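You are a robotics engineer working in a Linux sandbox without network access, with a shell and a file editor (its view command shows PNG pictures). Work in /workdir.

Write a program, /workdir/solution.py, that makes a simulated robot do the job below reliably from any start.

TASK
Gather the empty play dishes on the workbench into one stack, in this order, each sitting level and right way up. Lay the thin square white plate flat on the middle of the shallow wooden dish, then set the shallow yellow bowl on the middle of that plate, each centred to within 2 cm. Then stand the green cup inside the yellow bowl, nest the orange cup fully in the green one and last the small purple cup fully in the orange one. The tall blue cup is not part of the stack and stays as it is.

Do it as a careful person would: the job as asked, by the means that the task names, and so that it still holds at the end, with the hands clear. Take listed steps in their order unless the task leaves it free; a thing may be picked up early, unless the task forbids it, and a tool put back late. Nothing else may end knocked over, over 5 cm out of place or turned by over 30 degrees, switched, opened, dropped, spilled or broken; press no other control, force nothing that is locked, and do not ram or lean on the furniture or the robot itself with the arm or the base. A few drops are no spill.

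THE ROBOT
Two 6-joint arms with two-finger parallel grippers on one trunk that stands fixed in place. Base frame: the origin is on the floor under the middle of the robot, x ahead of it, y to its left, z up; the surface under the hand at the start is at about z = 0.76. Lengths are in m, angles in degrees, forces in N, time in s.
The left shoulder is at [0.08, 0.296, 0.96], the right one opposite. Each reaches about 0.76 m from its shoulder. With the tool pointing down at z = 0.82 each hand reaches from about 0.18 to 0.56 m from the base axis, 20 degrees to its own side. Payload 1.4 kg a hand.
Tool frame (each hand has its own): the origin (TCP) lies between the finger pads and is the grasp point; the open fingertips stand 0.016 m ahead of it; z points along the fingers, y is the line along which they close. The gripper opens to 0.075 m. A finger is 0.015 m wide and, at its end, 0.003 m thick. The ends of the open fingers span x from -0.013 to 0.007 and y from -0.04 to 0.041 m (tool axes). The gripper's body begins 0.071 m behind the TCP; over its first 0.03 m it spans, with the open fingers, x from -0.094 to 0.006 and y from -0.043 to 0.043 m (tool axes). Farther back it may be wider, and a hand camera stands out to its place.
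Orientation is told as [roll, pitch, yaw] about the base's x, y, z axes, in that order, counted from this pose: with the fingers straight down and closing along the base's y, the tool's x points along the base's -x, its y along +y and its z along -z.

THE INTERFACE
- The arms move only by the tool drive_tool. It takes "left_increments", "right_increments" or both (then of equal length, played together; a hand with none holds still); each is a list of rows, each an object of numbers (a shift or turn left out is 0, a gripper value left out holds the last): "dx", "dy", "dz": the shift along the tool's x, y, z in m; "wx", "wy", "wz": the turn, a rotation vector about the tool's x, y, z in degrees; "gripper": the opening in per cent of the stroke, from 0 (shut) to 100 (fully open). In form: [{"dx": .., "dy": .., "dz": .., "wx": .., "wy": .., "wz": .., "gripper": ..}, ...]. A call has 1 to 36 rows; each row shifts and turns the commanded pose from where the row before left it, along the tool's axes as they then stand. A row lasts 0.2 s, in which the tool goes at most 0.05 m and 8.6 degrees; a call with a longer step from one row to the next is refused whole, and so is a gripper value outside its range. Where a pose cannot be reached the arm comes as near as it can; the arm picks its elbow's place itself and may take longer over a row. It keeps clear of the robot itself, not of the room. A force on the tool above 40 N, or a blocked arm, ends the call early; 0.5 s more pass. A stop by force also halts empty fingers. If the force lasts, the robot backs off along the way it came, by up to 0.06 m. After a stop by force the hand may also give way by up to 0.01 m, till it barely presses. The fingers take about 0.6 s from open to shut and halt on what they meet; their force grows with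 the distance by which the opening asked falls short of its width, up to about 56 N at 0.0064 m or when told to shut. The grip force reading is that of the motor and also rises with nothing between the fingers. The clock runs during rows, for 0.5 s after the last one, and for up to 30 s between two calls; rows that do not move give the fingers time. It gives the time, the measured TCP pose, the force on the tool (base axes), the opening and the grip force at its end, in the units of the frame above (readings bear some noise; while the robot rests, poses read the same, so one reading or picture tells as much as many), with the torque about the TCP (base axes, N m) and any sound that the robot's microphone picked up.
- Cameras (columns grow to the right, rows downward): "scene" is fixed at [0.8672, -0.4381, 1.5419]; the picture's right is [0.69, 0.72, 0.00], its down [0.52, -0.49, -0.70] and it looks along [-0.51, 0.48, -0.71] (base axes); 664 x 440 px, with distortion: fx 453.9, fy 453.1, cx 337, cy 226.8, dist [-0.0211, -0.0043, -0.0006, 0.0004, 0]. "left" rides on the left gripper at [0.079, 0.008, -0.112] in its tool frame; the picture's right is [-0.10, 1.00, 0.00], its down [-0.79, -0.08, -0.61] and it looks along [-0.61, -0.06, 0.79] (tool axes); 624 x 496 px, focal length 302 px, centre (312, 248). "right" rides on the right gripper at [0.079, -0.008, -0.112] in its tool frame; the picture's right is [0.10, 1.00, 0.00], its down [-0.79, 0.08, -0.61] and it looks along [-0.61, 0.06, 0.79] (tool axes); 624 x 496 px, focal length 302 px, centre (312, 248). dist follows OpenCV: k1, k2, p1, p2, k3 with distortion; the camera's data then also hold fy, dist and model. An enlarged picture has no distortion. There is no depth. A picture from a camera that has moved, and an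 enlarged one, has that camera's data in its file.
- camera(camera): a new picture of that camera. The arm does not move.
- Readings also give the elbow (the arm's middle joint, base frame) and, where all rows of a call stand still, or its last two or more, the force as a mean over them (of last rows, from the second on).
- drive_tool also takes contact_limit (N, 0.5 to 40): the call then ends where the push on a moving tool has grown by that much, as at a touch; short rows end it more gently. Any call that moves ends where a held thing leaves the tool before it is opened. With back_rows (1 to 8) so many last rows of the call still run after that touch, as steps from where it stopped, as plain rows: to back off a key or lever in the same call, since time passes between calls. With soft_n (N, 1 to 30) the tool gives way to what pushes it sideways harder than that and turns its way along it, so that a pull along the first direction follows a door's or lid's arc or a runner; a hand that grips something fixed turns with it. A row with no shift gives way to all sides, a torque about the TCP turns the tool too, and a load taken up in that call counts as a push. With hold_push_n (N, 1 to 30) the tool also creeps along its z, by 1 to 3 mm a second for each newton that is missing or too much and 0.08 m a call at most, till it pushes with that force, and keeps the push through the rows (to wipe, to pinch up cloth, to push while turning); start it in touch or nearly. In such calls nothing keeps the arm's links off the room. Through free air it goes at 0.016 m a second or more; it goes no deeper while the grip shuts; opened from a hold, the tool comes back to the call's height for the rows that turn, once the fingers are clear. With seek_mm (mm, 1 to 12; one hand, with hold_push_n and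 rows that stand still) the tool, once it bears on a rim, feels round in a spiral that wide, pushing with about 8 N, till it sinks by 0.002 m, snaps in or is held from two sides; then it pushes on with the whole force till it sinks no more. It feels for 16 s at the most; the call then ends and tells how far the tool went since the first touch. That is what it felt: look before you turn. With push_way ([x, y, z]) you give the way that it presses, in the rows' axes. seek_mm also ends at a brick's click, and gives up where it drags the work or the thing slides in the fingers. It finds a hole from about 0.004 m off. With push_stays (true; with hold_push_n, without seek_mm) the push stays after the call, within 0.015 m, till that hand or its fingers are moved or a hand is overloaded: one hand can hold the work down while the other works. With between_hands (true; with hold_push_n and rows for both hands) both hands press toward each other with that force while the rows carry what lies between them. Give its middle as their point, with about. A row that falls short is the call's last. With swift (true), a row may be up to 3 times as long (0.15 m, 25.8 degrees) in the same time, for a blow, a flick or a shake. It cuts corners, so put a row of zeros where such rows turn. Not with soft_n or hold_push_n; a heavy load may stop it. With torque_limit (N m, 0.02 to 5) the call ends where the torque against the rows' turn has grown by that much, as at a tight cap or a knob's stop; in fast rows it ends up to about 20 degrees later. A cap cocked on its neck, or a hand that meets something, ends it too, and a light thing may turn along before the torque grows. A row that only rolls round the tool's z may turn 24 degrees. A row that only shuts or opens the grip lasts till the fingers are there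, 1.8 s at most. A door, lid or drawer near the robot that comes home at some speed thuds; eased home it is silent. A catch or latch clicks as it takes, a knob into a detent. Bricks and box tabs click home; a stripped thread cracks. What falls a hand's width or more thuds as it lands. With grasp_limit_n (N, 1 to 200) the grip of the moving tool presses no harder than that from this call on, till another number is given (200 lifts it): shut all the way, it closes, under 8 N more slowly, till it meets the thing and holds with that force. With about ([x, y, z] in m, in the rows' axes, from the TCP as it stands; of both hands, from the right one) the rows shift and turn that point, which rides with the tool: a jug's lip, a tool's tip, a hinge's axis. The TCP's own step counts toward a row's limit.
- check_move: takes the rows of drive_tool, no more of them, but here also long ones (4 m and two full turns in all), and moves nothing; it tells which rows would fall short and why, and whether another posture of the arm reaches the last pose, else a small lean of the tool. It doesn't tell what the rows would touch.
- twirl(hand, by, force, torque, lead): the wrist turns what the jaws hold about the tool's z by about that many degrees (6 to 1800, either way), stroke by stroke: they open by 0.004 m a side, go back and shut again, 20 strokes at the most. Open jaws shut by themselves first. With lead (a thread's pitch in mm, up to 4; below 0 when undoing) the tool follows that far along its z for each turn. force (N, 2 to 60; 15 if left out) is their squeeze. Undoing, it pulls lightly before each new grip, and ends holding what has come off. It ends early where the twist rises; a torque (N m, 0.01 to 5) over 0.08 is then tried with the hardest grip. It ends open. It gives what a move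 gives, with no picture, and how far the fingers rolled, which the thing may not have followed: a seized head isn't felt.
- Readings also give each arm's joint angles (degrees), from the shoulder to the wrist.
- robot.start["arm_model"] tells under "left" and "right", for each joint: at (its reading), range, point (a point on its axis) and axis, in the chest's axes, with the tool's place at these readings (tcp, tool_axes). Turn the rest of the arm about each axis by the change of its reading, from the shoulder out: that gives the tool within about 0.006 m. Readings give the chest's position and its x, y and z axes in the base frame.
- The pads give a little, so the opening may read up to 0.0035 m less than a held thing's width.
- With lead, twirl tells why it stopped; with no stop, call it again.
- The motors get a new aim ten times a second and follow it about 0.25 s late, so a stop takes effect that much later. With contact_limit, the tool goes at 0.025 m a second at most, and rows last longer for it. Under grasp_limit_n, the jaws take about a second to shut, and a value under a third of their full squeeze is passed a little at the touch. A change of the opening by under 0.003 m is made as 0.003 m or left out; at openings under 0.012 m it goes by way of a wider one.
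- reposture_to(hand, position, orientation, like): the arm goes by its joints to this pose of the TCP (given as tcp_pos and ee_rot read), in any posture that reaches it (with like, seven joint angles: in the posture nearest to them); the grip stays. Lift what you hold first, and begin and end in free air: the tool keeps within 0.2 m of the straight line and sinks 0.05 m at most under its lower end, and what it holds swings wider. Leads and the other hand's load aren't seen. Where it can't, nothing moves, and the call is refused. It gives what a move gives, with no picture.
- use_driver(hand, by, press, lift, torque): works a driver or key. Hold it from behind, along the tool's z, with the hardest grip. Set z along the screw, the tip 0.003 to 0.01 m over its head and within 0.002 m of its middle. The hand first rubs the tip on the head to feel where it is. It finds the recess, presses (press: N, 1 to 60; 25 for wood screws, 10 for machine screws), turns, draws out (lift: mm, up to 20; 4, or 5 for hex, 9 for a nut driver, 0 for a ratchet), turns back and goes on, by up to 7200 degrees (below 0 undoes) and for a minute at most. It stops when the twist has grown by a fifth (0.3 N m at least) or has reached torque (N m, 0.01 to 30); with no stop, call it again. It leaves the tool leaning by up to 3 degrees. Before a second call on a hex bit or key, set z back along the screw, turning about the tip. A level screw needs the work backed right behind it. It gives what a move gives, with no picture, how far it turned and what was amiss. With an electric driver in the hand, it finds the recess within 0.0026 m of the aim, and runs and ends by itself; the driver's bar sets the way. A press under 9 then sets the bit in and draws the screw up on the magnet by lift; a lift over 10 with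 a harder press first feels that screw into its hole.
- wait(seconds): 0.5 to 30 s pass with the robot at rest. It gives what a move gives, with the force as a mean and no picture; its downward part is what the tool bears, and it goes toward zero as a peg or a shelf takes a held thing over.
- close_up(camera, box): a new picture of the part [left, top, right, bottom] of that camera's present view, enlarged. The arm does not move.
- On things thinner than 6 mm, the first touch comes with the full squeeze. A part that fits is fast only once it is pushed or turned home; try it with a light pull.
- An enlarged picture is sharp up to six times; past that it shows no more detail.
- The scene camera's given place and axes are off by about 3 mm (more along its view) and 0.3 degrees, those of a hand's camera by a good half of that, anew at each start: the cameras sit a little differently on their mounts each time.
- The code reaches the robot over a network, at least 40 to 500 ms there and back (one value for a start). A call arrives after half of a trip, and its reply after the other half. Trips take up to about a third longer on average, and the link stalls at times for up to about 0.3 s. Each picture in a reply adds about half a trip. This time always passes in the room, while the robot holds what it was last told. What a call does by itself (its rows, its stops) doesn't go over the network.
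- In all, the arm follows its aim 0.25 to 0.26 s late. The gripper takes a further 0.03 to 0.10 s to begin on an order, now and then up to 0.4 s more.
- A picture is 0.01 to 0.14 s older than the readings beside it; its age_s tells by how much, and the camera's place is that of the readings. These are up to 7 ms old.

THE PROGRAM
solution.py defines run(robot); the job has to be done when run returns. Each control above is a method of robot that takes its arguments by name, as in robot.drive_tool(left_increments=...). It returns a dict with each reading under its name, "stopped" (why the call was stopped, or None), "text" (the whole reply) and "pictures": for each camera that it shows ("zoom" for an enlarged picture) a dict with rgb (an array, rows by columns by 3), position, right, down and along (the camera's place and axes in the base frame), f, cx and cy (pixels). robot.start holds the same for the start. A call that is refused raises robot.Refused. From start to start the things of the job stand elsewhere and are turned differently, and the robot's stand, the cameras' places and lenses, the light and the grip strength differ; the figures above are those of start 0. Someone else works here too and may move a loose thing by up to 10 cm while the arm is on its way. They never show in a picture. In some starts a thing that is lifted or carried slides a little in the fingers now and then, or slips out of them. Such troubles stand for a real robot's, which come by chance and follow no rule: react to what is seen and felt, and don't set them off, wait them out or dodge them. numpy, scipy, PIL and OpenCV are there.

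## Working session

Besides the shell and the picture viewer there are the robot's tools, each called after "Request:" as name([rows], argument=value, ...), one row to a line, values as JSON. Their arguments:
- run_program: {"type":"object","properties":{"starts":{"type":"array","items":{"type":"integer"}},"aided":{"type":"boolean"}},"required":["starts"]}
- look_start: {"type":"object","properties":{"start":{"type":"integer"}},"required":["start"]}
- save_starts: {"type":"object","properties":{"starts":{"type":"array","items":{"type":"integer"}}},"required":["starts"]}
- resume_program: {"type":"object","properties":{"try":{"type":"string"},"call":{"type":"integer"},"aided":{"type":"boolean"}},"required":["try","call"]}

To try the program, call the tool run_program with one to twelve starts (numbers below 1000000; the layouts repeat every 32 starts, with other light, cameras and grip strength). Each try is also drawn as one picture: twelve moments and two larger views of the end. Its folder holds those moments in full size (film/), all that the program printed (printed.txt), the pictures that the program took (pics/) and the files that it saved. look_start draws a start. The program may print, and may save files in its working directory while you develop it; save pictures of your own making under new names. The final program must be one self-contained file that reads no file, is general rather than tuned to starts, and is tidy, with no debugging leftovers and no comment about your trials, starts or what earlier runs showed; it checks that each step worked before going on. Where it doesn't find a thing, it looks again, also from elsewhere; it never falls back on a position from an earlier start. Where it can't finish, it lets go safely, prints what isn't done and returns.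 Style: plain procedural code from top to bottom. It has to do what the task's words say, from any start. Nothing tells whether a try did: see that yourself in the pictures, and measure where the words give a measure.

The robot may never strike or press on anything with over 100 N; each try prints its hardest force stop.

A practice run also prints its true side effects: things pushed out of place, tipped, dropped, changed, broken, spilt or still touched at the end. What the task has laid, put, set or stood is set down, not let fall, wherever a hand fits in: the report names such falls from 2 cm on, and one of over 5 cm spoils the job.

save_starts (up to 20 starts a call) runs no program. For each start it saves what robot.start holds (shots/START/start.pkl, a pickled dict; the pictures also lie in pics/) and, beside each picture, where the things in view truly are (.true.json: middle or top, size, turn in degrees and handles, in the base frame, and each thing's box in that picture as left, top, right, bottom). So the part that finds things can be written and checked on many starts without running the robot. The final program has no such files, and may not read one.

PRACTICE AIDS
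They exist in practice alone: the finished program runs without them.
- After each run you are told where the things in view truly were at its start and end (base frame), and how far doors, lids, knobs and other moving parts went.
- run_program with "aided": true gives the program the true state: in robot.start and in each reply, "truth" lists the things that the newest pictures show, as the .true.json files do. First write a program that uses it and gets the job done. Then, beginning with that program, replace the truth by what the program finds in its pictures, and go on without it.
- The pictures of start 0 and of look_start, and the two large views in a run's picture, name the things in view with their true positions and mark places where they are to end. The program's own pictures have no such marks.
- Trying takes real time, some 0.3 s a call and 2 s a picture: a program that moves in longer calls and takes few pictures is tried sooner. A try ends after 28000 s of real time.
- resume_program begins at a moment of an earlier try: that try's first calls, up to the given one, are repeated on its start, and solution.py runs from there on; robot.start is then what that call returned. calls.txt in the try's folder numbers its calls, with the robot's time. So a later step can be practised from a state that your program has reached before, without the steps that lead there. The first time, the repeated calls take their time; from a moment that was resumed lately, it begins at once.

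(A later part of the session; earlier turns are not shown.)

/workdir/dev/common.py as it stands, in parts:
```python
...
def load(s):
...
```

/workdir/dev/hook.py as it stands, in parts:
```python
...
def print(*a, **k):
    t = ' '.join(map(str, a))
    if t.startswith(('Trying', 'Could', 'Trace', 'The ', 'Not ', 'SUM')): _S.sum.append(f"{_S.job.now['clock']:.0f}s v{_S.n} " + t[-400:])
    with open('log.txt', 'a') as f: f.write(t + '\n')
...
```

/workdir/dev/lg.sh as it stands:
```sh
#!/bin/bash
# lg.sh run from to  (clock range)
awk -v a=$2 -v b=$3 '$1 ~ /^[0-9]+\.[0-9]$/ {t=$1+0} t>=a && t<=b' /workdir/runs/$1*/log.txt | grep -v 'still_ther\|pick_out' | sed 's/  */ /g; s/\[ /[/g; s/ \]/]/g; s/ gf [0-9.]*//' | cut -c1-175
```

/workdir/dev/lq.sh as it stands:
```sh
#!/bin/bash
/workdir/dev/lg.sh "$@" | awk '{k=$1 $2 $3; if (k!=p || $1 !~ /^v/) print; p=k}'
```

View /workdir/runs/040_start103/film.png

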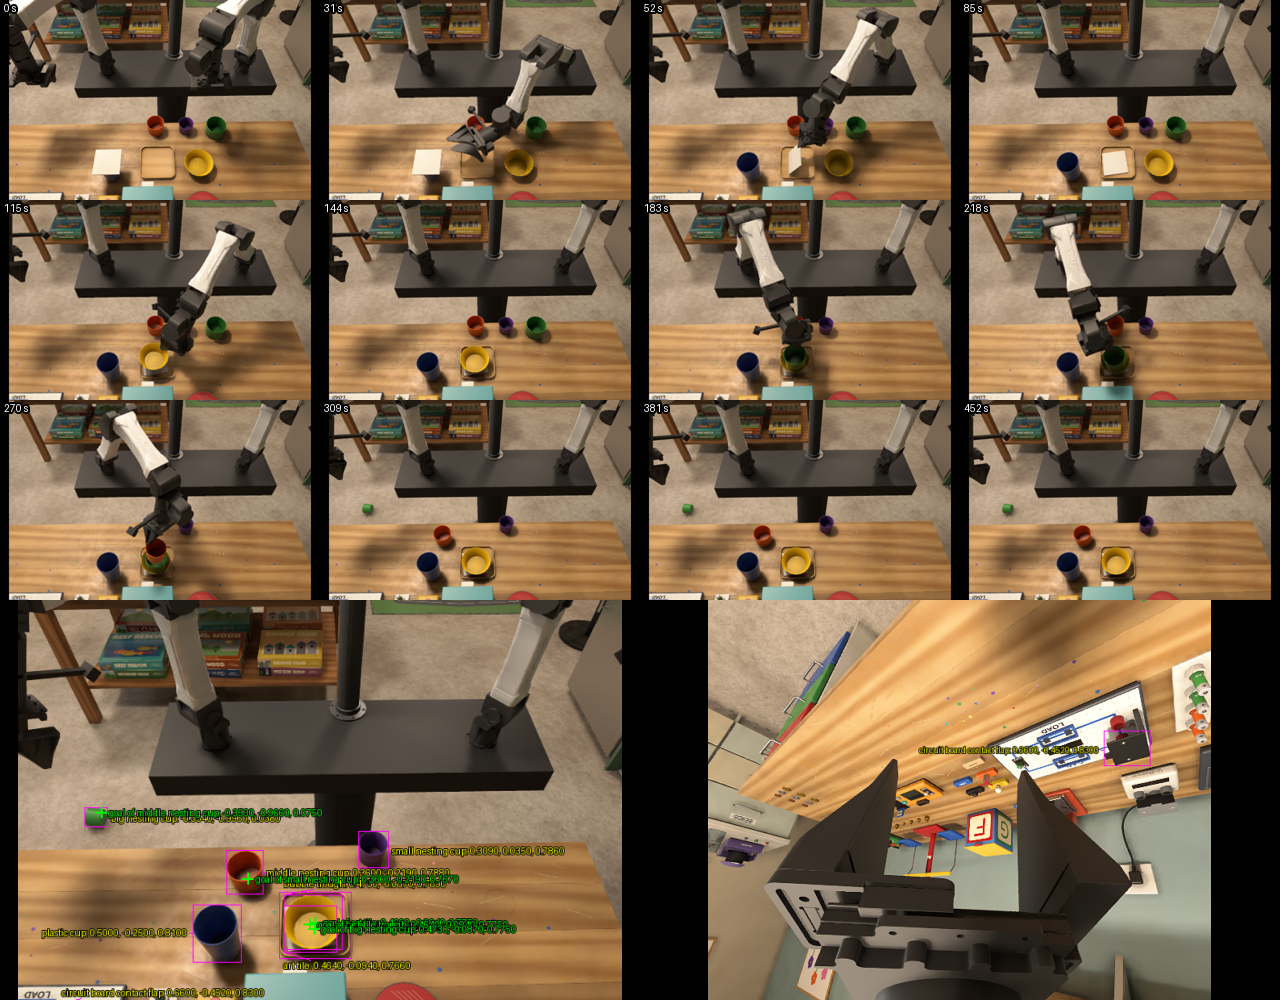

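```bash
cd /workdir/dev; ./lq.sh 040_start103 170 285 | cut -c1-190
```

```text
 173.8 stack_vessel:travel r rows 29 at [492.2 -136.2 884.3] miss [-8.8 3.2 0.5] F [0.4 1.2 1.8] open 4.0 q [17 37 78 51 24 -58] 
 v034 check_hold green a 0.98 s 0.81 dp [0.5 -0.5 0.1] dr [0.5 -0.6 20.9]
 v034 sight bowl a 0.80 s 0.79 dp [1.7 -4.1 -2.4] dr [0. -0.9 15.5]
 error right [-1.5 1.5 0.7] [0.4 0.2 -0.]
 177.4 stack_vessel:travel r rows 10 at [435.7 -92.6 876.9] miss [7.9 -2.6 -1.9] F [-0.8 -0.8 2.] open 4.0 q [26 25 99 34 18 -49] 
 v035 check_hold green a 0.98 s 0.82 dp [-0.4 0.1 -0.2] dr [0.1 -0.1 -1.]
 v035 sight bowl a 0.74 s 0.76 dp [-3.4 1.4 -1.3] dr [-1. 1.9 2.1]
 error right [-1.6 -1.9 1.2] [1.5 -1.6 0.]
 179.2 stack_vessel:reach r rows 3 at [428.1 -91.7 870.8] miss [-0.1 -1.6 -2.3] F [-2.7 -2.8 -0.8] open 4.0 q [26 27 97 38 19 -48] 
 180.2 stack_vessel:reach r rows 2 at [428.3 -90. 871.8] miss [0.1 0.1 -1.3] F [-2.4 -1.9 -0.6] open 4.0 q [27 27 97 38 19 -48] 
 v036 check_hold green a 0.97 s 0.81 dp [0.1 -0.4 0.4] dr [-0.1 0. 22.]
 v036 sight bowl a 0.78 s 0.77 dp [1.7 2.5 -0.6] dr [1.7 -0.4 0.7]
 error right [-2.6 -1.3 1.9] [-0.2 -1.2 0.]
 182.4 stack_vessel:reach r rows 5 at [428.2 -88.8 846.] miss [0.3 1.1 3.7] F [-0.1 1.7 1.8] open 4.0 q [26 29 101 31 21 -48] 
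 183.4 stack_vessel:reach r rows 2 at [428.3 -90. 843.] miss [0.4 -0.1 0.7] F [0. 1.7 2.2] open 4.0 q [26 29 101 30 21 -48] 
 v037 check_hold green a 0.96 s 0.56 dp [-0.6 -0.9 0.2] dr [-0.1 -0.2 -0.2]
 v037 sight bowl a 0.61 s 0.78 dp [0.7 -2.6 -0.5] dr [-0.8 -0.9 -1.]
 error right [-2.1 0.2 3.] [0.6 -0.4 0.]
 185.3 ease_into_bowl:reach r rows 4 at [427.4 -89. 835.3] miss [-0.8 0.8 -2.2] F [0.5 -0.1 1.4] open 4.0 q [26 29 103 27 20 -48] 
 186.3 ease_into_bowl:reach r rows 2 at [427.4 -90.4 836.8] miss [-0.8 -0.6 -0.7] F [-4.9 -0.8 0.] open 4.0 q [26 29 103 29 20 -48] 
 187.4 ease_into_bowl:reach r rows 2 at [429.9 -89.5 838.6] miss [1.7 0.3 1.1] F [3.3 2. -1.3] open 4.0 q [26 29 103 27 19 -48] 
 188.4 ease_into_bowl:reach r rows 2 at [426.9 -90.1 837.8] miss [-1.3 -0.3 0.3] F [-5.1 -2.5 -0.4] open 4.0 q [26 29 103 28 19 -49] 
 189.4 ease_into_bowl:reach r rows 2 at [429.3 -89. 837.1] miss [1.1 0.8 -0.4] F [-4.1 -2. 0.] open 4.0 q [26 29 102 28 20 -48] 
 v038 check_hold green a 0.93 s 0.52 dp [0.6 0.4 0.2] dr [-0.1 -0.5 22.]
 v038 sight bowl a 0.62 s 0.77 dp [0.5 0. 0.2] dr [0.1 -0.2 0.3]
 error right [-2.3 0.2 2.9] [0.6 -0.2 0.]
 191.2 ease_into_bowl:reach r rows 3 at [427.6 -89.8 833.3] miss [-0.8 0.2 -1.] F [1.2 1. 1.5] open 4.0 q [26 29 104 27 20 -48] 
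 192.2 ease_into_bowl:reach r rows 2 at [427.3 -90.4 833.5] miss [-1.1 -0.4 -0.8] F [-3.3 -1.9 0.] open 4.0 q [26 29 103 28 20 -48] 
 193.2 ease_into_bowl:reach r rows 2 at [429.6 -89.2 835.9] miss [1.2 0.8 1.6] F [-3.3 -1.2 0.1] open 4.0 q [26 29 103 28 20 -49] 
 194.2 ease_into_bowl:reach r rows 2 at [428.2 -90. 833.6] miss [-0.2 0. -0.7] F [0.8 0.6 0.4] open 4.0 q [26 29 103 27 20 -48] 
 195.4 stack_vessel:let_go r rows 2 at [428.3 -90.3 833.5] miss [-0.1 -0.3 -0.8] F [0.7 0.4 0.5] open 30.0 q [26 29 103 27 20 -48] 
 197.3 stack_vessel:let_go r rows 6 at [428.4 -90.1 875.1] miss [0.1 0.2 1.6] F [-0.2 -0.8 -2.5] open 30.0 q [26 26 99 35 20 -48] 
 205.1 park:travel r rows 36 at [297.4 -520.1 1066.6] miss [11. 6.3 -2.2] F [0.3 -0.2 0.] open 30.0 q [-43 0 87 68 0 -1] 
 206.3 park:travel r rows 3 at [285.5 -525.9 1070.9] miss [-0.9 0.5 2.1] F [-0.2 1.6 -4.] open 30.0 q [-45 -1 86 69 0 0] 
 v040 measure green a 0.95 s 0.74 dp [0.2 0.4 0.1] dr [3.3 -3.1 20.7]
SEAT pl 10/mm 0.0/d | bo 9/mm 0.0/d | gr 1/mm 5.2/d
 215.6 pinch_vessel:travel r rows 34 at [423.6 -119.1 903.9] miss [-0.1 -1.6 -2.8] F [-0.7 -1. 1.3] open 30.0 q [19 26 92 55 3 81] 
 v041 sight green a 0.93 s 0.72 dp [-6.5 5.4 1.1] dr [1.3 2.3 0.9]
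 error right [-1.2 -2.1 0.8] [-0.8 -2.6 -0.2]
 217.9 pinch_vessel:reach r rows 4 at [432.4 -110. 860.5] miss [0.4 -0.6 -0.1] F [-7.7 -3. -0.1] open 30.0 q [19 32 92 50 5 82] 
 v042 sight green a 0.92 s 0.66 dp [-1. 2. 0.] dr [0.6 -0.3 1.4]
 error right [-0. -3.2 1.2] [-1.4 -2.4 -0.2]
 219.8 pinch_vessel:reach r rows 5 at [432. -108.8 833.4] miss [0. 0.6 0.7] F [0.1 0.8 0.8] open 30.0 q [19 34 96 44 6 82] 
 v043 sight green a 0.90 s 0.65 dp [0.1 0.6 -0.7] dr [-1.3 -1.8 19.]
 error right [0.3 -4.1 2.] [-1.1 -2. -0.2]
 221.1 pinch_vessel:reach r rows 2 at [432.2 -108.5 832.8] miss [0.3 0.8 0.1] F [3.6 0.9 -0.7] open 30.0 q [20 34 96 43 5 82] 
 223.2 pinch_vessel:grip r rows 5 at [432.1 -108.4 832.8] miss [0.2 0.9 0.1] F [2.9 0.2 0.7] open 4.6 q [20 34 96 43 5 82] 
 v044 check_hold green a 0.95 s 0.47 dp [-0.2 -0. 0.9] dr [2. -0.4 -1.1]
 v044 sight bowl a 0.87 s 0.56 dp [2.3 -1.3 -1.2] dr [-1.2 -0.7 0.5]
 error right [-1.2 -4.2 3.3] [0.1 -1.3 -0.2]
 226.4 ease_into_bowl:reach r rows 11 at [433.7 -104.5 838.1] miss [-1.2 -1.3 -1.3] F [-4.5 -3.2 -1.4] open 4.6 q [22 39 86 54 -1 84] 
 227.4 ease_into_bowl:reach r rows 2 at [434.3 -103. 838.9] miss [-0.6 0.2 -0.5] F [-3.6 -2.6 -0.2] open 4.6 q [23 39 85 55 -1 85] 
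 v045 check_hold green a 0.94 s 0.46 dp [-0.5 -0.8 0.1] dr [-0.5 0.2 0.3]
 v045 sight bowl a 0.81 s 0.56 dp [-0.5 -0.5 1.4] dr [0.7 1.5 17.]
 error right [-2.6 -3.1 1.1] [-0.3 -2.8 -0.2]
 229.1 ease_into_bowl:reach r rows 3 at [434.7 -101.6 837.8] miss [-0.4 1.3 1.3] F [-5.7 -1.4 -0.6] open 4.6 q [22 40 83 56 0 84] 
 230.2 ease_into_bowl:reach r rows 2 at [435.2 -103.2 836.8] miss [0.1 -0.3 0.3] F [-3.7 -0.4 -0.3] open 4.6 q [22 41 83 56 0 84] 
 231.4 straighten_cups:let_go r rows 2 at [435. -103. 836.3] miss [-0.1 -0.1 -0.2] F [-3.9 -2. 0.] open 29.6 q [22 41 83 56 0 84] 
 233.2 straighten_cups:let_go r rows 6 at [434.9 -103.2 874.3] miss [-0.1 -0.2 -2.] F [0. 0.3 -2.4] open 29.6 q [22 38 78 64 0 84] 
 241.0 park:travel r rows 36 at [285.6 -526.5 1070.4] miss [-0.8 -0.2 1.6] F [3.3 -0.5 1.8] open 29.6 q [-43 2 83 73 -2 1] 
 242.1 park:travel r rows 2 at [285.6 -526.5 1070.4] miss [-0.8 -0.2 1.6] F [3.3 -1.1 1.2] open 29.6 q [-43 2 83 73 -2 1] 
 v047 measure green a 0.92 s 0.71 dp [-0.8 -1.1 0.4] dr [-3.5 2.3 27.1]
SEAT pl 10/mm 0.0/d | bo 10/mm 0.0/d | gr 1/mm 3.8/d
 251.6 pinch_vessel:travel r rows 35 at [273.3 -89.7 893.8] miss [-0.2 1.2 -0.1] F [-0.6 -0.8 1.4] open 29.6 q [56 20 104 62 -9 -52] 
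 v048 sight orange a 0.76 s 0.95 dp [3.5 -4.6 2.5] dr [0.4 -0.9 1.6]
 error right [-3.1 2.7 -0.3] [-1. -1.2 -0.2]
 254.0 pinch_vessel:reach r rows 5 at [282.9 -104.1 848.9] miss [-0.6 -0.1 0.2] F [-0.1 0.6 2.1] open 29.6 q [53 20 114 49 -11 -56] 
 v049 sight orange a 0.77 s 0.88 dp [1.3 -2.2 1.3] dr [-1.2 -0.2 -4.6]
 error right [-4.3 3. -1.8] [0.2 -1.1 -0.2]
 255.9 pinch_vessel:reach r rows 5 at [283.1 -104.8 820.1] miss [-0.3 -0.8 -0.6] F [0.6 0.5 1.5] open 29.6 q [53 25 116 44 -11 -55] 
 v050 sight orange a 0.70 s 0.85 dp [-2.1 -0.5 -2.4] dr [-1.1 1.6 2.5]
 error right [-3.8 2.2 -0.5] [1.4 -2.7 -0.2]
 257.2 pinch_vessel:reach r rows 2 at [284.2 -104.3 820.5] miss [0.7 -0.3 -0.2] F [-2.6 -1.5 0.7] open 29.6 q [53 27 113 46 -11 -55] 
 259.2 pinch_vessel:grip r rows 5 at [285.1 -104.2 820.6] miss [1.6 -0.2 -0.1] F [-1.4 -1. 1.6] open 5.2 q [53 27 113 46 -11 -55] 
 260.9 take_vessel:drive r rows 5 at [285.1 -104. 846.2] miss [0. 0.2 0.6] F [0.2 -0.1 -1.9] open 5.2 q [53 24 111 52 -11 -55] 
 v051 check_hold orange a 0.71 s 0.65 dp [-2.2 -0.7 -1.] dr [-0.7 2.3 -3.7]
 265.5 stack_vessel:travel r rows 15 at [363.9 -158.3 921.8] miss [-0.7 -0.1 1.2] F [0.9 2.2 -1.8] open 5.2 q [42 10 114 51 -22 -92] 
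 v052 check_hold orange a 0.88 s 0.68 dp [8.7 -5.1 5.4] dr [-6.1 -8.9 19.7]
 v052 sight green a 0.85 s 0.62 dp [5.4 1.2 3.3] dr [-0.2 0.3 16.9]
 error right [-7.3 0.5 -2.5] [1.6 -1.9 -0.3]
 270.2 stack_vessel:travel r rows 15 at [450.3 -112.2 911.4] miss [-0.1 0. -1.6] F [0. 0.9 0.7] open 5.2 q [36 34 78 66 -13 -98] 
 v053 check_hold orange a 0.86 s 0.71 dp [-2.2 7.4 -5.7] dr [5.6 3.2 2.9]
 v053 sight green a 0.80 s 0.38 dp [-1. -0.4 1.1] dr [-0.5 0.1 2.3]
 error right [-6.2 -0.3 -3.8] [2.1 -1.8 -0.3]
 271.7 stack_vessel:reach r rows 2 at [449.9 -112.2 906.7] miss [-0.6 -0.1 -0.5] F [6.5 4.4 1.3] open 5.2 q [36 34 79 64 -13 -98] 
 v054 check_hold orange a 0.74 s 0.68 dp [-0.5 6.8 -5.5] dr [4.9 -1.4 -0.2]
 v054 sight green a 0.74 s 0.38 dp [-1.2 1.6 0.4] dr [-0.3 0.6 3.7]
 error right [-5.9 -2.8 -4.5] [2.5 -2.2 -0.2]
 274.1 stack_vessel:reach r rows 5 at [452.2 -114.4 911.3] miss [-0.4 -1. -1.2] F [-4.4 -4.6 -1.3] open 5.2 q [38 40 71 73 -18 -97] 
 276.6 sink_into_cup:drive r rows 9 at [455.1 -116.1 876.3] miss [2.7 -1.2 5.] F [-2.7 -2.1 0.6] open 5.2 q [38 41 77 65 -20 -97] 
 v055 check_hold orange a 0.92 s 0.65 dp [-2.1 -1.7 -1.8] dr [-2.7 3. 21.]
 v055 sight green a 0.31 s 0.55 dp [3.4 -9.5 0.] dr [1.4 0.5 -1.8]
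Trying again: the green is not where it was.
 278.3 back_off:grip r rows 3 at [455. -116. 876.1] miss [2.6 -1.1 4.8] F [-0.5 -0.8 1.5] open 5.0 q [38 41 77 65 -20 -97] 
 280.2 back_off:drive r rows 6 at [449.7 -109.7 909.5] miss [-0.6 2.5 -1.9] F [2.1 4. -0.2] open 5.0 q [36 35 76 67 -12 -98] 
 285.0 back_off:travel r rows 21 at [284. -104.1 853.9] miss [-1. 0.1 -1.7] F [-0.1 1.5 1.3] open 5.0 q [54 24 107 56 -12 -54] 
 v057 measure green a 0.00 s 0.71 dp [0. 0. 0.] dr [0. 0. 0.]
SEAT pl 10/mm 0.0/d | bo 14/mm 0.0/d
```

```bash
cd /workdir/dev; cat show.py; python3 show.py 040_start103 50 51 52 53 54 55
```

```text
import sys,pickle,glob
for f in ('p1_head','p2_vision'): exec(open(f'/workdir/dev/{f}.py').read())
def rebuild(run,e):
    pic=dict(e['pic']); pic['rgb']=cv2.imread(f"{run}/v{e['n']:03d}.jpg")[...,::-1].copy()
    v=make_view(pic,e['gain']); v['pos']=e['pos']; v['axes']=e['axes']
    v['free']=np.unpackbits(e['free'])[:v['free'].size].reshape(v['free'].shape).astype(np.float32)
    return v
def draw(v,k,pose,img,others=(),col=None):
    try: P,N,W,w,s=outline(v,k,pose,others)
    except Exception: return
    for (x,y),ww in zip(project(v,P),W):
        cv2.circle(img,(int(x*16),int(y*16)),10,col or ((255,0,255) if ww else (0,255,255)),-1,cv2.LINE_AA,4)
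def canvas(v,n):
    img=(np.clip(v['image'],0,1)**0.8*255).astype(np.uint8).copy()
    cs,_=cv2.findContours((v['free']<0.5).astype(np.uint8),cv2.RETR_LIST,cv2.CHAIN_APPROX_SIMPLE); cv2.drawContours(img,cs,-1,(255,60,60),1)
    cv2.putText(img,str(n),(5,25),0,0.8,(255,255,255),2); return img
def save(tiles,name='/tmp/a.png',cols=3):
    H=max(t.shape[0] for t in tiles); W=max(t.shape[1] for t in tiles)
    tiles=[np.pad(t,((0,H-t.shape[0]),(0,W-t.shape[1]),(0,0))) for t in tiles]
    cols=min(cols,len(tiles)); tiles+=[tiles[0]*0]*(-len(tiles)%cols)
    cv2.imwrite(name,np.vstack([np.hstack(tiles[i:i+cols]) for i in range(0,len(tiles),cols)])[...,::-1])
if __name__=='__main__':
    run=glob.glob(f'/workdir/runs/{sys.argv[1]}*')[0]; log=pickle.load(open(run+'/fits.pkl','rb')); tiles=[]
    for n in map(int,sys.argv[2:]):
        es=[e for e in log if e['n']==n]
        if not es:
            img=cv2.imread(f"{run}/v{n:03d}.jpg")[...,::-1].copy(); cv2.putText(img,str(n),(5,25),0,0.8,(255,255,255),2); tiles.append(img); continue
        v=rebuild(run,es[0]); img=canvas(v,n)
        for k in set(e['kind'] for e in es):
            e=max([e for e in es if e['kind']==k],key=lambda e:e['result'][1]); draw(v,k,e['result'][0],img,e['others'])
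        tiles.append(img)
    save(tiles)
```

View /tmp/a.png

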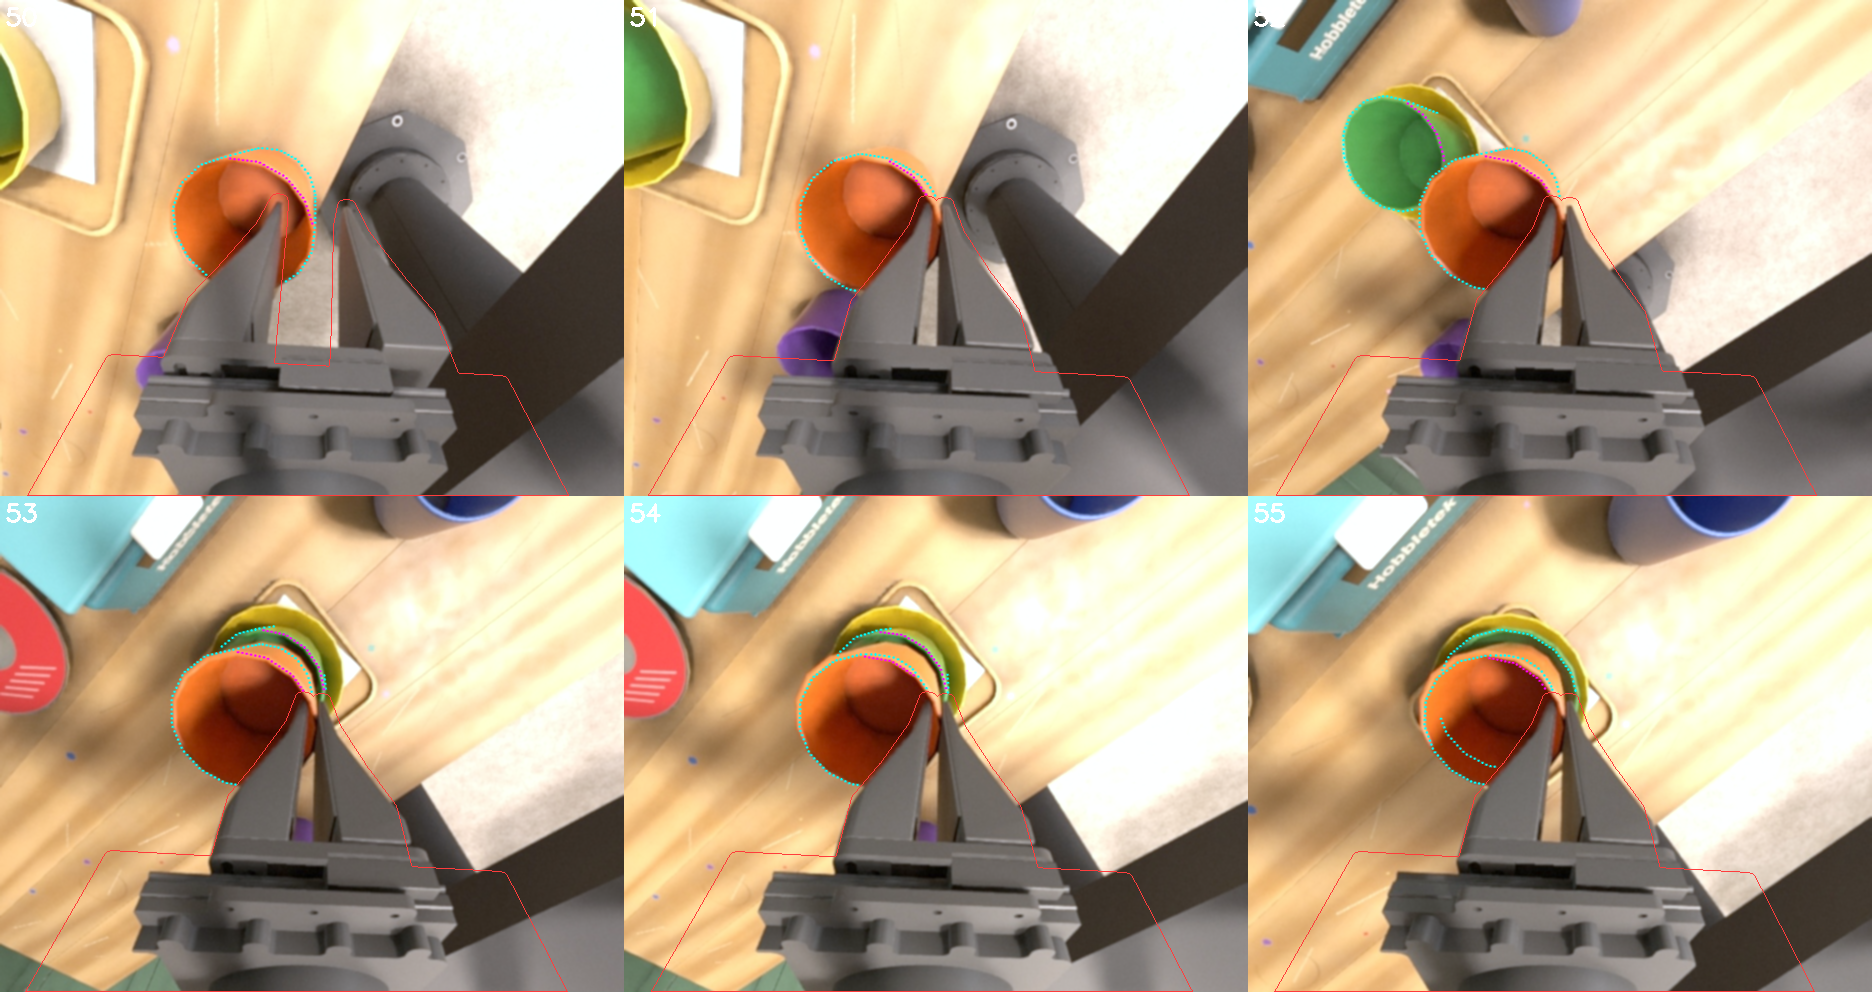

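```bash
cd /workdir/dev; ./lq.sh 040_start104 0 112 | cut -c1-170 | head -70; python3 show.py 040_start104 1 2 3 39 53 54
```

```text
 4.7 park:travel l rows 20 at [283.4 524.8 1069.3] miss [-3. -1.6 0.5] F [-0.1 -1.4 -1.8] open 75.0 q [45 -1 86 70 1 0] 
 10.3 park:travel r rows 24 at [284.3 -526.9 1070.2] miss [-2.1 -0.5 1.4] F [0.5 -0.5 -0.3] open 75.0 q [-45 0 85 70 0 0] 
 23.6 find:travel l rows 30 at [275.4 122.1 1051.9] miss [2.2 1. 0.3] F [-0.6 2.7 -1.5] open 75.0 q [-39 5 82 84 -1 1] 
 37.6 find:travel l rows 4 at [274.5 121.1 1051.6] miss [1.3 -0. -0.] F [-1.9 2.4 -2.] open 75.0 q [-40 5 82 84 0 0] 
Trying again: no hand can both take and lay the plate.
 48.8 park:travel l rows 31 at [281.5 523.8 1070.3] miss [-4.9 -2.6 1.5] F [0.1 -0.9 -0.7] open 75.0 q [45 -1 85 71 0 0] 
 62.7 find:travel l rows 30 at [276.7 124.1 1048.4] miss [3.5 3. -3.2] F [-4.8 4.7 -4.4] open 75.0 q [-39 5 82 84 0 1] 
 73.9 take_plate:travel l rows 36 at [482.2 -167.5 981.6] miss [-0.8 -0.6 4.6] F [1.4 0.2 1.8] open 75.0 q [-49 40 103 -47 -9 91] 
 v054 sight plate a 0.13 s 1.00 dp [1.5 0.8 4.2] dr [-0.6 -0.1 -1.2]
Trying again: the plate is not where it was.
 82.8 park:travel l rows 36 at [503.7 438.3 1020.3] miss [217.3 -88.1 -48.5] F [0.6 -0.3 -2.3] open 75.0 q [16 12 91 34 -3 28] 
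 87.0 park:travel l rows 17 at [286.5 526.2 1071.3] miss [0.1 -0.2 2.5] F [-0.5 0. -1.8] open 75.0 q [45 -1 85 70 0 0] 
 100.9 find:travel l rows 31 at [274. 122.2 1049.6] miss [0.8 1.1 -2.] F [-1. 0.7 -3.7] open 75.0 q [-40 5 82 84 -1 1] 
Trying again: no hand can both take and lay the plate.
 110.5 park:travel l rows 30 at [276.3 524.3 1067.6] miss [-10.1 -2.1 -1.2] F [-0.8 -2.1 -1.9] open 75.0 q [46 -1 87 70 0 0] 
Trying again: no hand can both take and lay the plate.
Trying again: no hand can both take and lay the plate.
```

View /tmp/a.png

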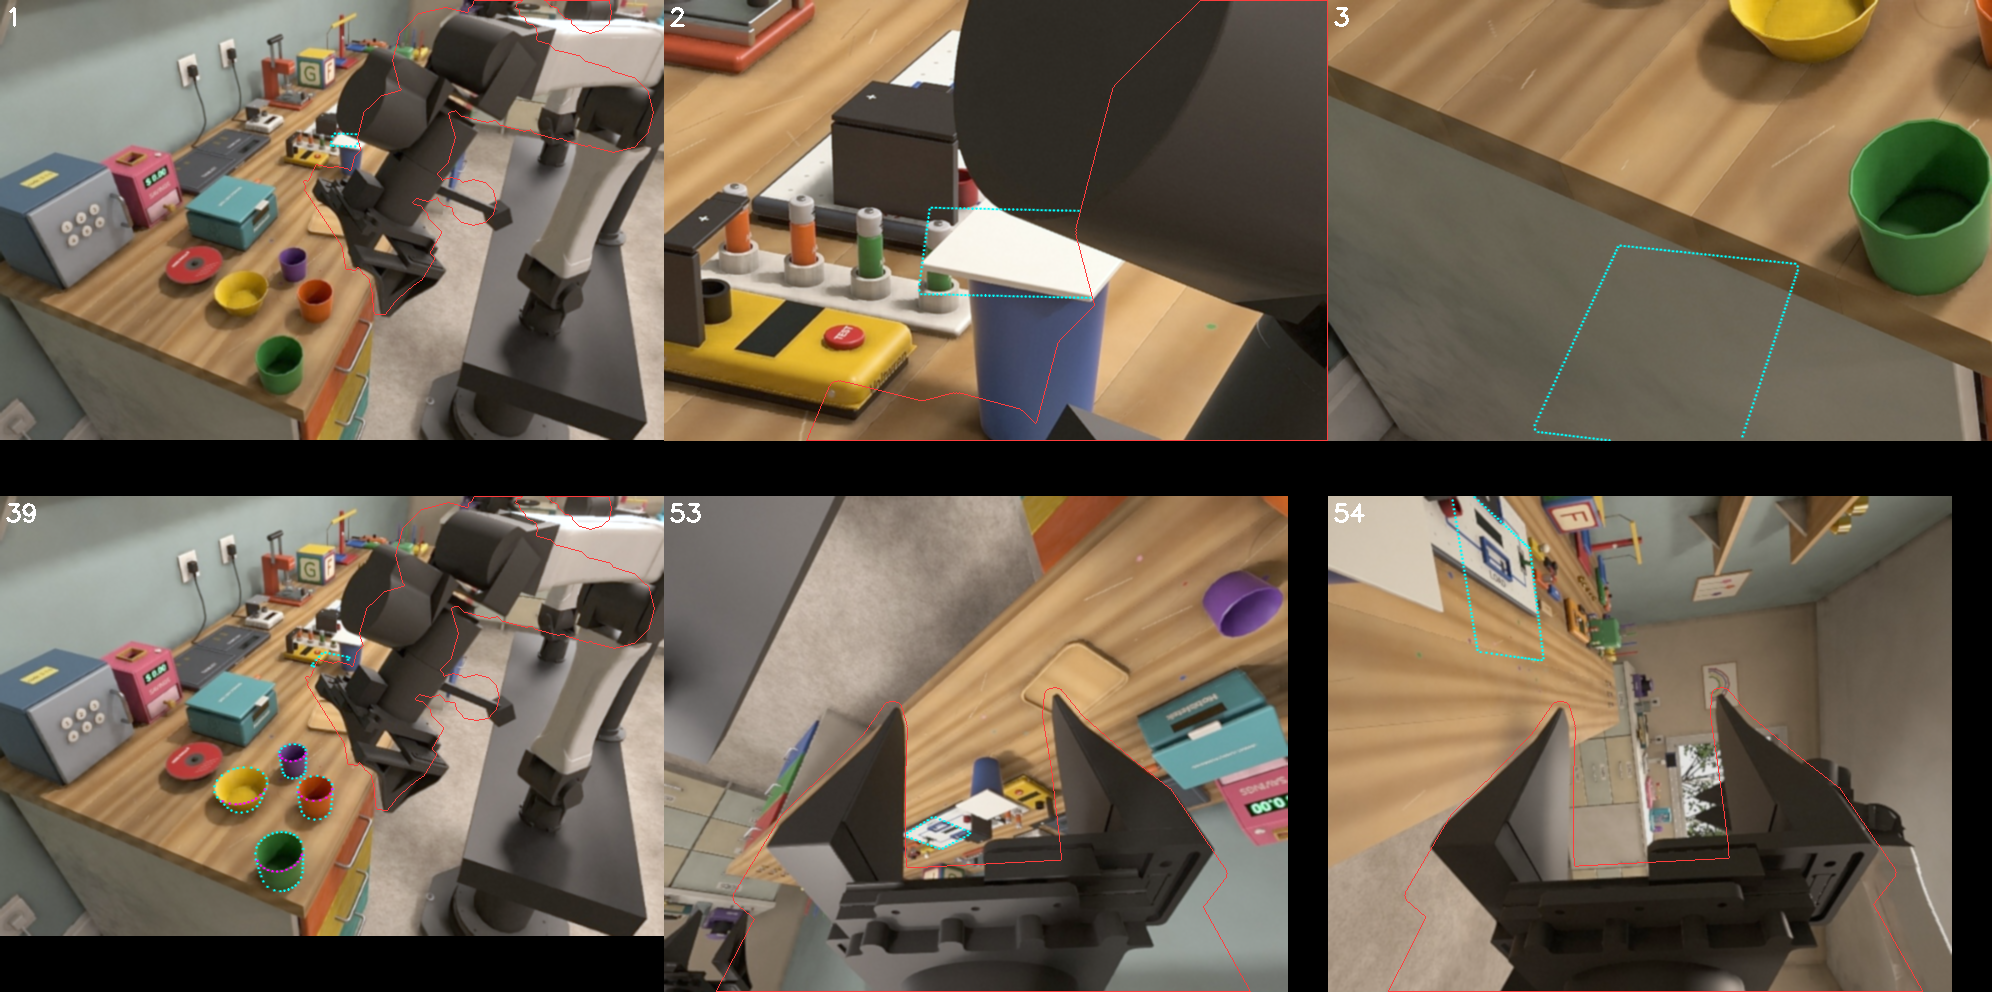

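```bash
cd /workdir/dev; ./lq.sh 040_start102 330 380 | cut -c1-170 | head -50; python3 show.py 040_start102 79 80 81 82 85 86; ls ../shots | tr '\n' ' '
```

```text
 337.6 find:travel l rows 31 at [272. 119.2 1051.8] miss [-1.2 -1.9 0.2] F [-2.1 3.8 -3.5] open 74.7 q [-41 11 79 86 1 5] 
 343.9 pinch_vessel:travel l rows 25 at [437.9 324.7 872.5] miss [-2.5 2.7 2.4] F [-1.2 -0.7 1.5] open 30.4 q [14 31 95 55 -39 85] 
 v075 sight purple a 0.25 s 1.00 dp [-4.6 -3.9 -2.5] dr [1.9 -0.8 2.2]
 error left [-0.3 17.5 5.] [-1. -1.2 5.]
 346.7 pinch_vessel:reach l rows 6 at [455.2 271.3 842.7] miss [-1. -1. -1.6] F [1.1 1.2 0.5] open 30.4 q [5 32 101 41 -43 74] 
 v076 sight purple a 0.94 s 1.00 dp [0.1 1.8 -1.7] dr [0.4 -0.7 7.7]
 error left [0.6 16.3 6.4] [-1.4 -0.5 5.]
 348.8 pinch_vessel:reach l rows 5 at [458.7 272.4 818.7] miss [2.5 0.2 2.3] F [-0.1 0.4 2.] open 30.4 q [5 34 103 36 -42 74] 
 349.9 pinch_vessel:reach l rows 2 at [454.5 272.5 814.2] miss [-1.7 0.3 -2.2] F [-2.3 -1. 0.6] open 30.4 q [5 34 105 35 -42 74] 
 351.0 pinch_vessel:reach l rows 2 at [456.5 271.5 816.] miss [0.3 -0.7 -0.4] F [-3.6 -0.2 -0.4] open 30.4 q [5 34 104 35 -42 74] 
 v077 sight purple a 0.84 s 0.89 dp [0.3 0.6 -0.5] dr [0.4 0.1 4.9]
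 error left [0.2 16.2 6.9] [-1.8 -0.6 5.]
 353.6 pinch_vessel:grip l rows 5 at [456.2 272.5 816.5] miss [0. 0.2 0.1] F [-2.4 -0.3 0.4] open 4.0 q [5 34 104 35 -42 74] 
 355.3 take_vessel:drive l rows 5 at [456.7 272.3 843.3] miss [0.5 -0.2 1.8] F [1.2 0. -2.1] open 4.0 q [5 31 102 40 -42 75] 
 v078 check_hold purple a 0.97 s 0.84 dp [-3.2 -2.9 1.7] dr [1.7 3.1 4.3]
 361.0 stack_vessel:travel l rows 23 at [509.7 180.1 912.5] miss [-0. 0.2 0.2] F [-3.3 2.4 -0.2] open 4.0 q [-18 18 111 5 4 -4] 
 v079 check_hold purple a 0.96 s 0.84 dp [-2.5 -0.1 0.3] dr [0.1 -0.3 17.9]
 v079 sight orange a 0.18 s 0.39 dp [-3.8 -3.6 -1.2] dr [0.9 -0.8 7.5]
Trying again: the orange is not where it was.
 363.5 back_off:grip l rows 3 at [509.8 180. 912.5] miss [0.1 0.1 0.2] F [-3. 2.1 -0.1] open 4.0 q [-18 18 111 5 4 -4] 
 368.8 back_off:travel l rows 23 at [455.5 271.7 851.2] miss [-0.7 -0.8 -0.3] F [-2. 0.6 0.7] open 4.0 q [5 31 101 42 -42 74] 
 v088 measure green a 0.00 s 0.71 dp [0. 0. 0.] dr [0. 0. 0.]
 v088 measure orange a 0.00 s 0.69 dp [0. 0. 0.] dr [0. 0. 0.]
SEAT pl 9/mm 0.0/d | bo 6/mm 0.0/d | gr 1/mm 2.9/d
Trying again: there is no room to set the purple down.
 375.3 back_off:grip l rows 3 at [455.3 271. 850.9] miss [-0.9 -1.5 -0.6] F [-1.8 0.9 0.6] open 4.0 q [5 30 101 42 -42 74] 
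 377.0 back_off:travel l rows 4 at [456.5 273.2 851.8] miss [0.3 0.7 0.3] F [-7.9 -0.1 -0.3] open 4.0 q [5 30 101 42 -42 75] 
 v091 measure green a 0.00 s 0.71 dp [0. 0. 0.] dr [0. 0. 0.]
SEAT pl 9/mm 0.0/d | bo 6/mm 0.0/d
Trying again: there is no room to set the purple down.
 379.8 back_off:grip l rows 3 at [456.6 273.2 851.9] miss [0.4 0.7 0.4] F [-2.5 0.4 1.1] open 4.0 q [5 30 101 42 -42 75] 
0 1 10 11 12 13 14 15 16 17 18 19 2 20 21 22 23 24 25 26 27 28 29 3 30 31 4 5 6 7 8 9 
```

View /tmp/a.png

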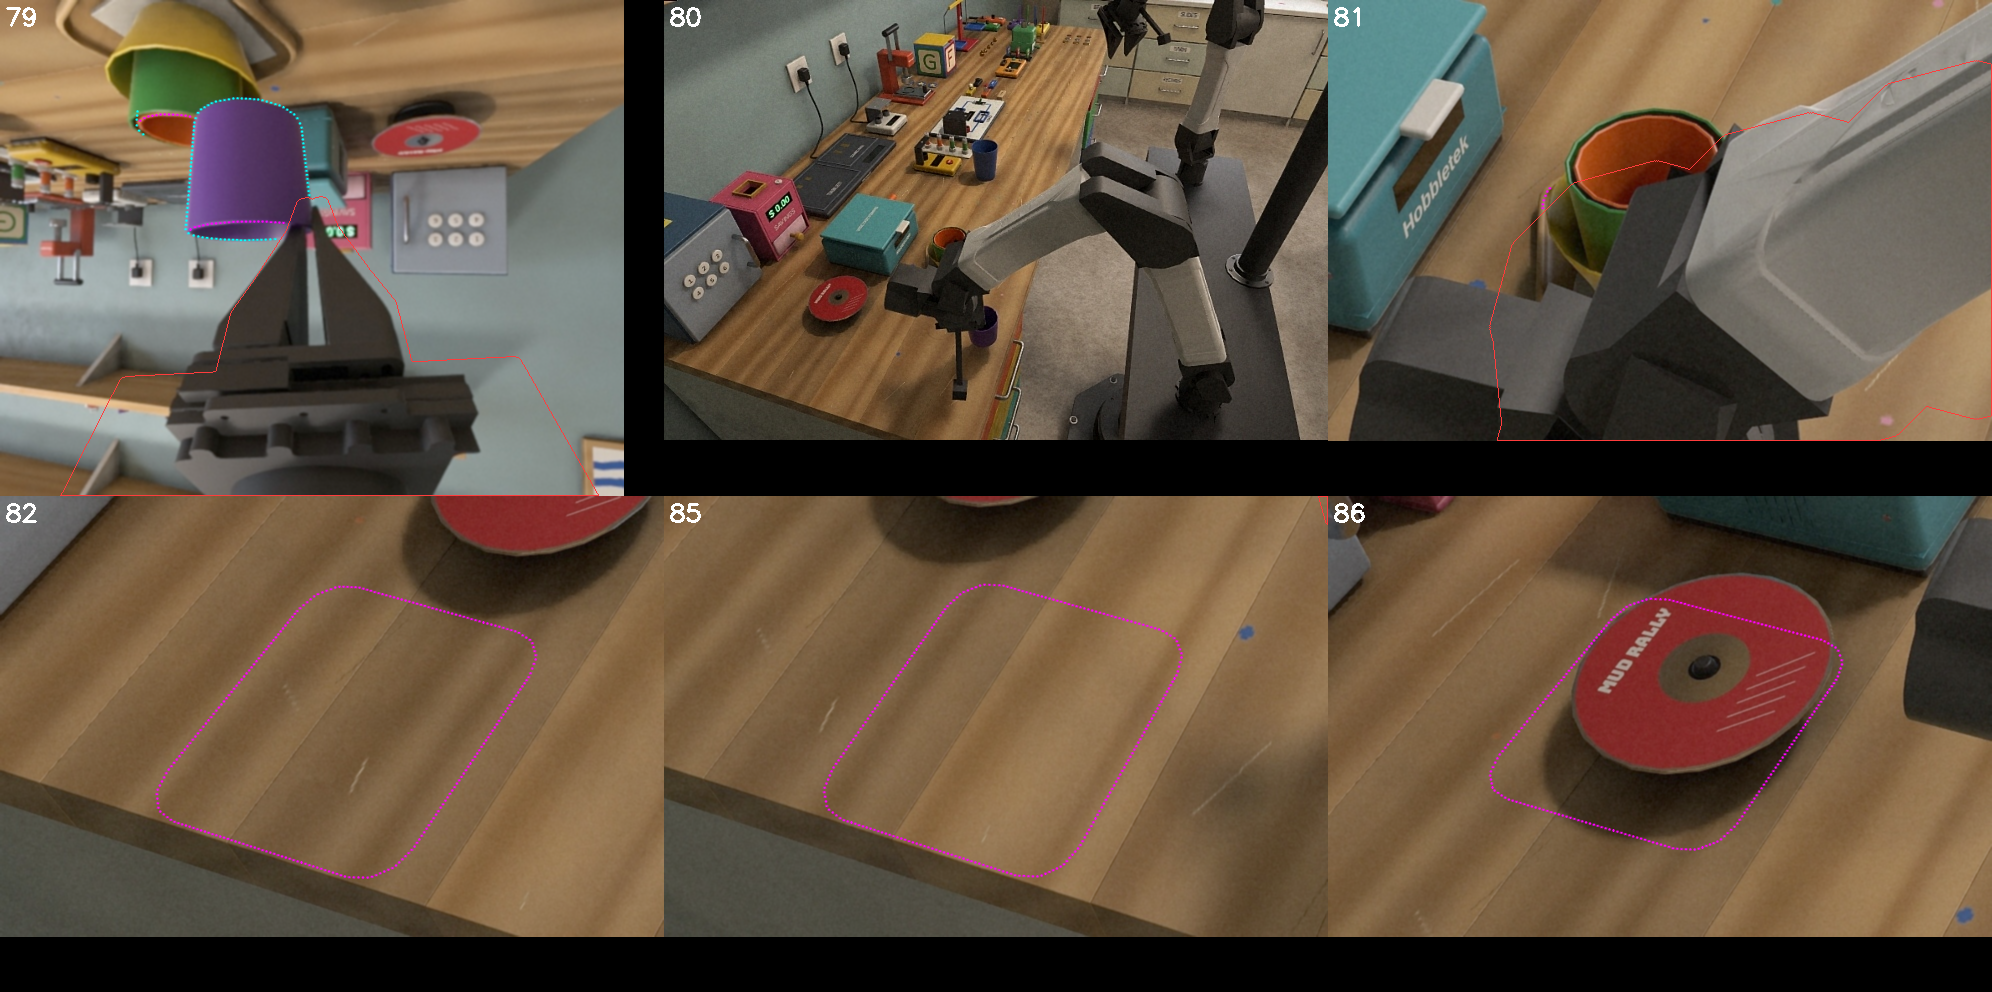

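```bash
cd /workdir/dev; python3 - <<'E'
import pickle,glob,numpy as np
np.set_printoptions(precision=2,suppress=True)
out={}
for r in sorted(glob.glob('/workdir/runs/0[34]*')):
    try: log=pickle.load(open(r+'/fits.pkl','rb'))
    except Exception: continue
    s=int(r.split('start')[1])
    for e in log:
        if e['pos'][2]>1.25: out[s]=e['pos']; break
print(' '.join(f"{s}:{out[s]}" for s in sorted(out)))
E
./lq.sh 040_start105 30 125 | cut -c1-150 | grep -v 'error\|travel' | tail -32; grep SEAT ../runs/040_start105/log.txt
```

```text
14:[1.01 0.17 1.4 ] 18:[ 0.77 -0.71  1.9 ] 19:[ 1.01 -0.23  1.48] 21:[0.96 0.12 1.6 ] 22:[0.87 0.23 1.65] 24:[ 0.83 -0.83  1.78] 26:[ 0.84 -0.28  1.59] 27:[ 0.93 -0.45  1.49] 28:[0.85 0.4  1.67] 31:[0.79 0.33 1.67] 33:[ 0.92 -0.64  1.92] 35:[0.73 0.58 1.88] 36:[ 0.94 -0.43  1.58] 45:[0.91 0.53 1.5 ] 46:[0.82 0.1  1.65] 61:[0.81 0.46 1.64] 100:[ 0.72 -0.68  1.5 ] 101:[1.01 0.44 1.51] 102:[0.25 0.7  1.49] 103:[ 0.84 -0.07  1.61] 104:[0.18 0.87 1.41] 105:[ 0.84 -0.3   1.66] 106:[0.84 0.01 1.66] 107:[ 0.89 -0.31  1.6 ]
 v015 watch_plat dish a 0.68 s 0.89 dp [-0.1 0.2 0.3] dr [0.1 0.1 -0.1]
 60.5 lay_plate:reach l rows 3 at [497.1 21.8 842.9] miss [-0.2 -1.4 0.4] F [4.5 -2.9 -2.5] open 3.0 q [-23 39 96 2 -29 -23] 
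 62.0 lay_plate:drive l rows 4 at [497.8 23.1 837.3] miss [0.5 -0.1 1.8] F [-1.5 0. 1.6] open 3.0 q [-23 39 97 0 -29 -23] 
 63.1 let_plate_down:grip l rows 2 at [497.8 23.1 837.2] miss [0.5 -0.1 1.7] F [0.7 -0.6 1.9] open 3.7 q [-23 39 97 0 -29 -23] 
 64.3 let_plate_down:grip l rows 2 at [497.7 23.1 837.1] miss [0.4 -0.1 1.6] F [-0.4 0.1 1.7] open 3.9 q [-23 39 97 0 -29 -23] 
 66.0 let_plate_down:grip l rows 3 at [497.7 23.1 837.] miss [0.4 -0.1 1.5] F [-0.5 0.3 1.] open 13.8 q [-23 39 97 0 -29 -23] 
 67.4 let_plate_down:drive l rows 3 at [496.7 18.2 835.5] miss [1.2 0.7 1.] F [0. 0.6 1.8] open 13.8 q [-23 40 97 -1 -29 -24] 
 69.1 let_plate_down:grip l rows 5 at [496.5 17.8 834.] miss [1. 0.3 -0.5] F [-1.5 2.1 0.4] open 49.7 q [-24 40 97 -1 -28 -24] 
 71.7 let_plate_down:drive l rows 9 at [497.9 26.3 811.6] miss [-0.6 -0.5 2.3] F [0.7 -0.1 1.9] open 49.7 q [-22 42 99 -4 -29 -23] 
 73.0 let_plate_down:reach l rows 3 at [498.8 25.9 806.] miss [0.3 -0.9 -0.3] F [-0.9 -0.6 2.] open 49.7 q [-22 43 98 -5 -29 -23] 
 75.5 let_plate_down:drive l rows 9 at [506.3 56.2 805.3] miss [-1.6 0.9 -3.] F [-0.2 -0.3 -3.1] open 49.7 q [-18 43 98 -2 -32 -19] 
 77.3 let_plate_down:drive l rows 5 at [510.7 60.7 859.3] miss [1.2 0.7 1.] F [-1.5 0. -2.5] open 49.7 q [-18 37 95 7 -32 -19] 
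SEAT pl 18/mm 0.0/d
 v018 sight bowl a 0.78 s 0.94 dp [-1.5 1.8 -8.6] dr [-0.7 1.1 1.6]
 99.5 pinch_vessel:reach l rows 5 at [501.3 214.3 826.2] miss [-1.6 0. -1.] F [-5.5 1. 0.6] open 29.7 q [-20 34 99 25 10 54] 
 v019 sight bowl a 0.84 s 0.91 dp [2.2 2.5 0.3] dr [0.4 -0.1 17.1]
 101.8 pinch_vessel:reach l rows 5 at [503.8 213.6 800.3] miss [0.9 -0.7 1.2] F [0.9 -0.2 2.3] open 29.7 q [-20 38 100 20 10 55] 
 v020 sight bowl a 0.88 s 0.90 dp [0.3 -0.3 0.] dr [0.2 0.2 0.8]
 104.4 pinch_vessel:grip l rows 5 at [504.8 214.3 800.3] miss [1.9 0.1 1.2] F [-0.5 -0.6 2.5] open 4.1 q [-20 38 100 20 10 55] 
 106.2 take_vessel:drive l rows 5 at [502.5 215.7 822.2] miss [-2.3 1.4 -3.1] F [0. -0.6 -2.7] open 4.1 q [-20 35 99 25 10 56] 
 v021 check_hold bowl a 0.90 s 0.77 dp [-0.1 -0.1 1.4] dr [1. 1.3 -1.3]
 v022 check_hold bowl a 0.93 s 0.77 dp [0.2 -0.8 -1.] dr [1. -0.3 17.2]
 v022 sight plate a 0.97 s 0.45 dp [-6.6 -11.8 4.6] dr [0.1 0.2 1.1]
 v023 check_hold bowl a 0.81 s 0.77 dp [0.4 -2.1 -1.5] dr [-0. 0. 18.]
 v023 sight plate a 0.98 s 0.51 dp [2.7 1.1 0.7] dr [-0.1 -0.2 -0.5]
 117.5 stack_vessel:reach l rows 2 at [494.1 7.5 825.6] miss [-0.7 -1.3 0.6] F [-2.9 2.4 0.8] open 4.1 q [-40 41 88 24 -2 89] 
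 118.6 stack_vessel:reach l rows 2 at [494.4 7.8 825.5] miss [-0.4 -1. 0.5] F [6.1 -4.3 -1.8] open 4.1 q [-40 41 88 24 -2 89] 
 v024 check_hold bowl a 0.84 s 0.77 dp [0.6 -1.4 -1.2] dr [-0.4 0. -0.1]
 v024 sight plate a 0.98 s 0.52 dp [2.2 1.7 0.5] dr [-0.1 -0.1 -0.1]
 121.4 stack_vessel:reach l rows 2 at [495.2 8.1 821.] miss [0.6 -0.8 1.9] F [0.6 -0.1 1.8] open 4.1 q [-39 41 89 22 -3 90] 
 122.5 stack_vessel:reach l rows 2 at [493.1 11.5 815.2] miss [-1.5 2.6 -3.9] F [-4.1 3.1 0.2] open 4.1 q [-39 42 89 23 -2 90] 
 123.7 stack_vessel:reach l rows 2 at [495.4 8.1 818.1] miss [0.8 -0.8 -1.] F [3.7 -2.7 -2.6] open 4.1 q [-39 42 89 22 -3 90] 
SEAT pl 18/mm 0.0/d
SEAT pl 18/mm 0.0/d | bo 3/mm 0.0/d
SEAT pl 20/mm 0.0/d | bo 1/mm 0.0/d | gr 1/mm 4.2/d
SEAT pl 20/mm 0.0/d | bo 0/mm 0.0/d | gr 1/mm 2.8/d
SEAT pl 19/mm 0.0/d | bo 12/mm 0.0/d | gr 2/mm 7.4/d
SEAT pl 19/mm 0.0/d | bo 13/mm 0.0/d | gr 2/mm 7.5/d
SEAT pl 20/mm 0.0/d | bo 8/mm 0.0/d | gr 1/mm 2.7/d
SEAT pl 20/mm 0.0/d | bo 8/mm 0.0/d | gr 0/mm 1.1/d | or 2/mm 1.1/d z0
SEAT pl 20/mm 0.0/d | bo 8/mm 0.0/d | gr 0/mm 1.5/d | or 2/mm 1.5/d z0 | pu 0/mm 1.5/d z0
```

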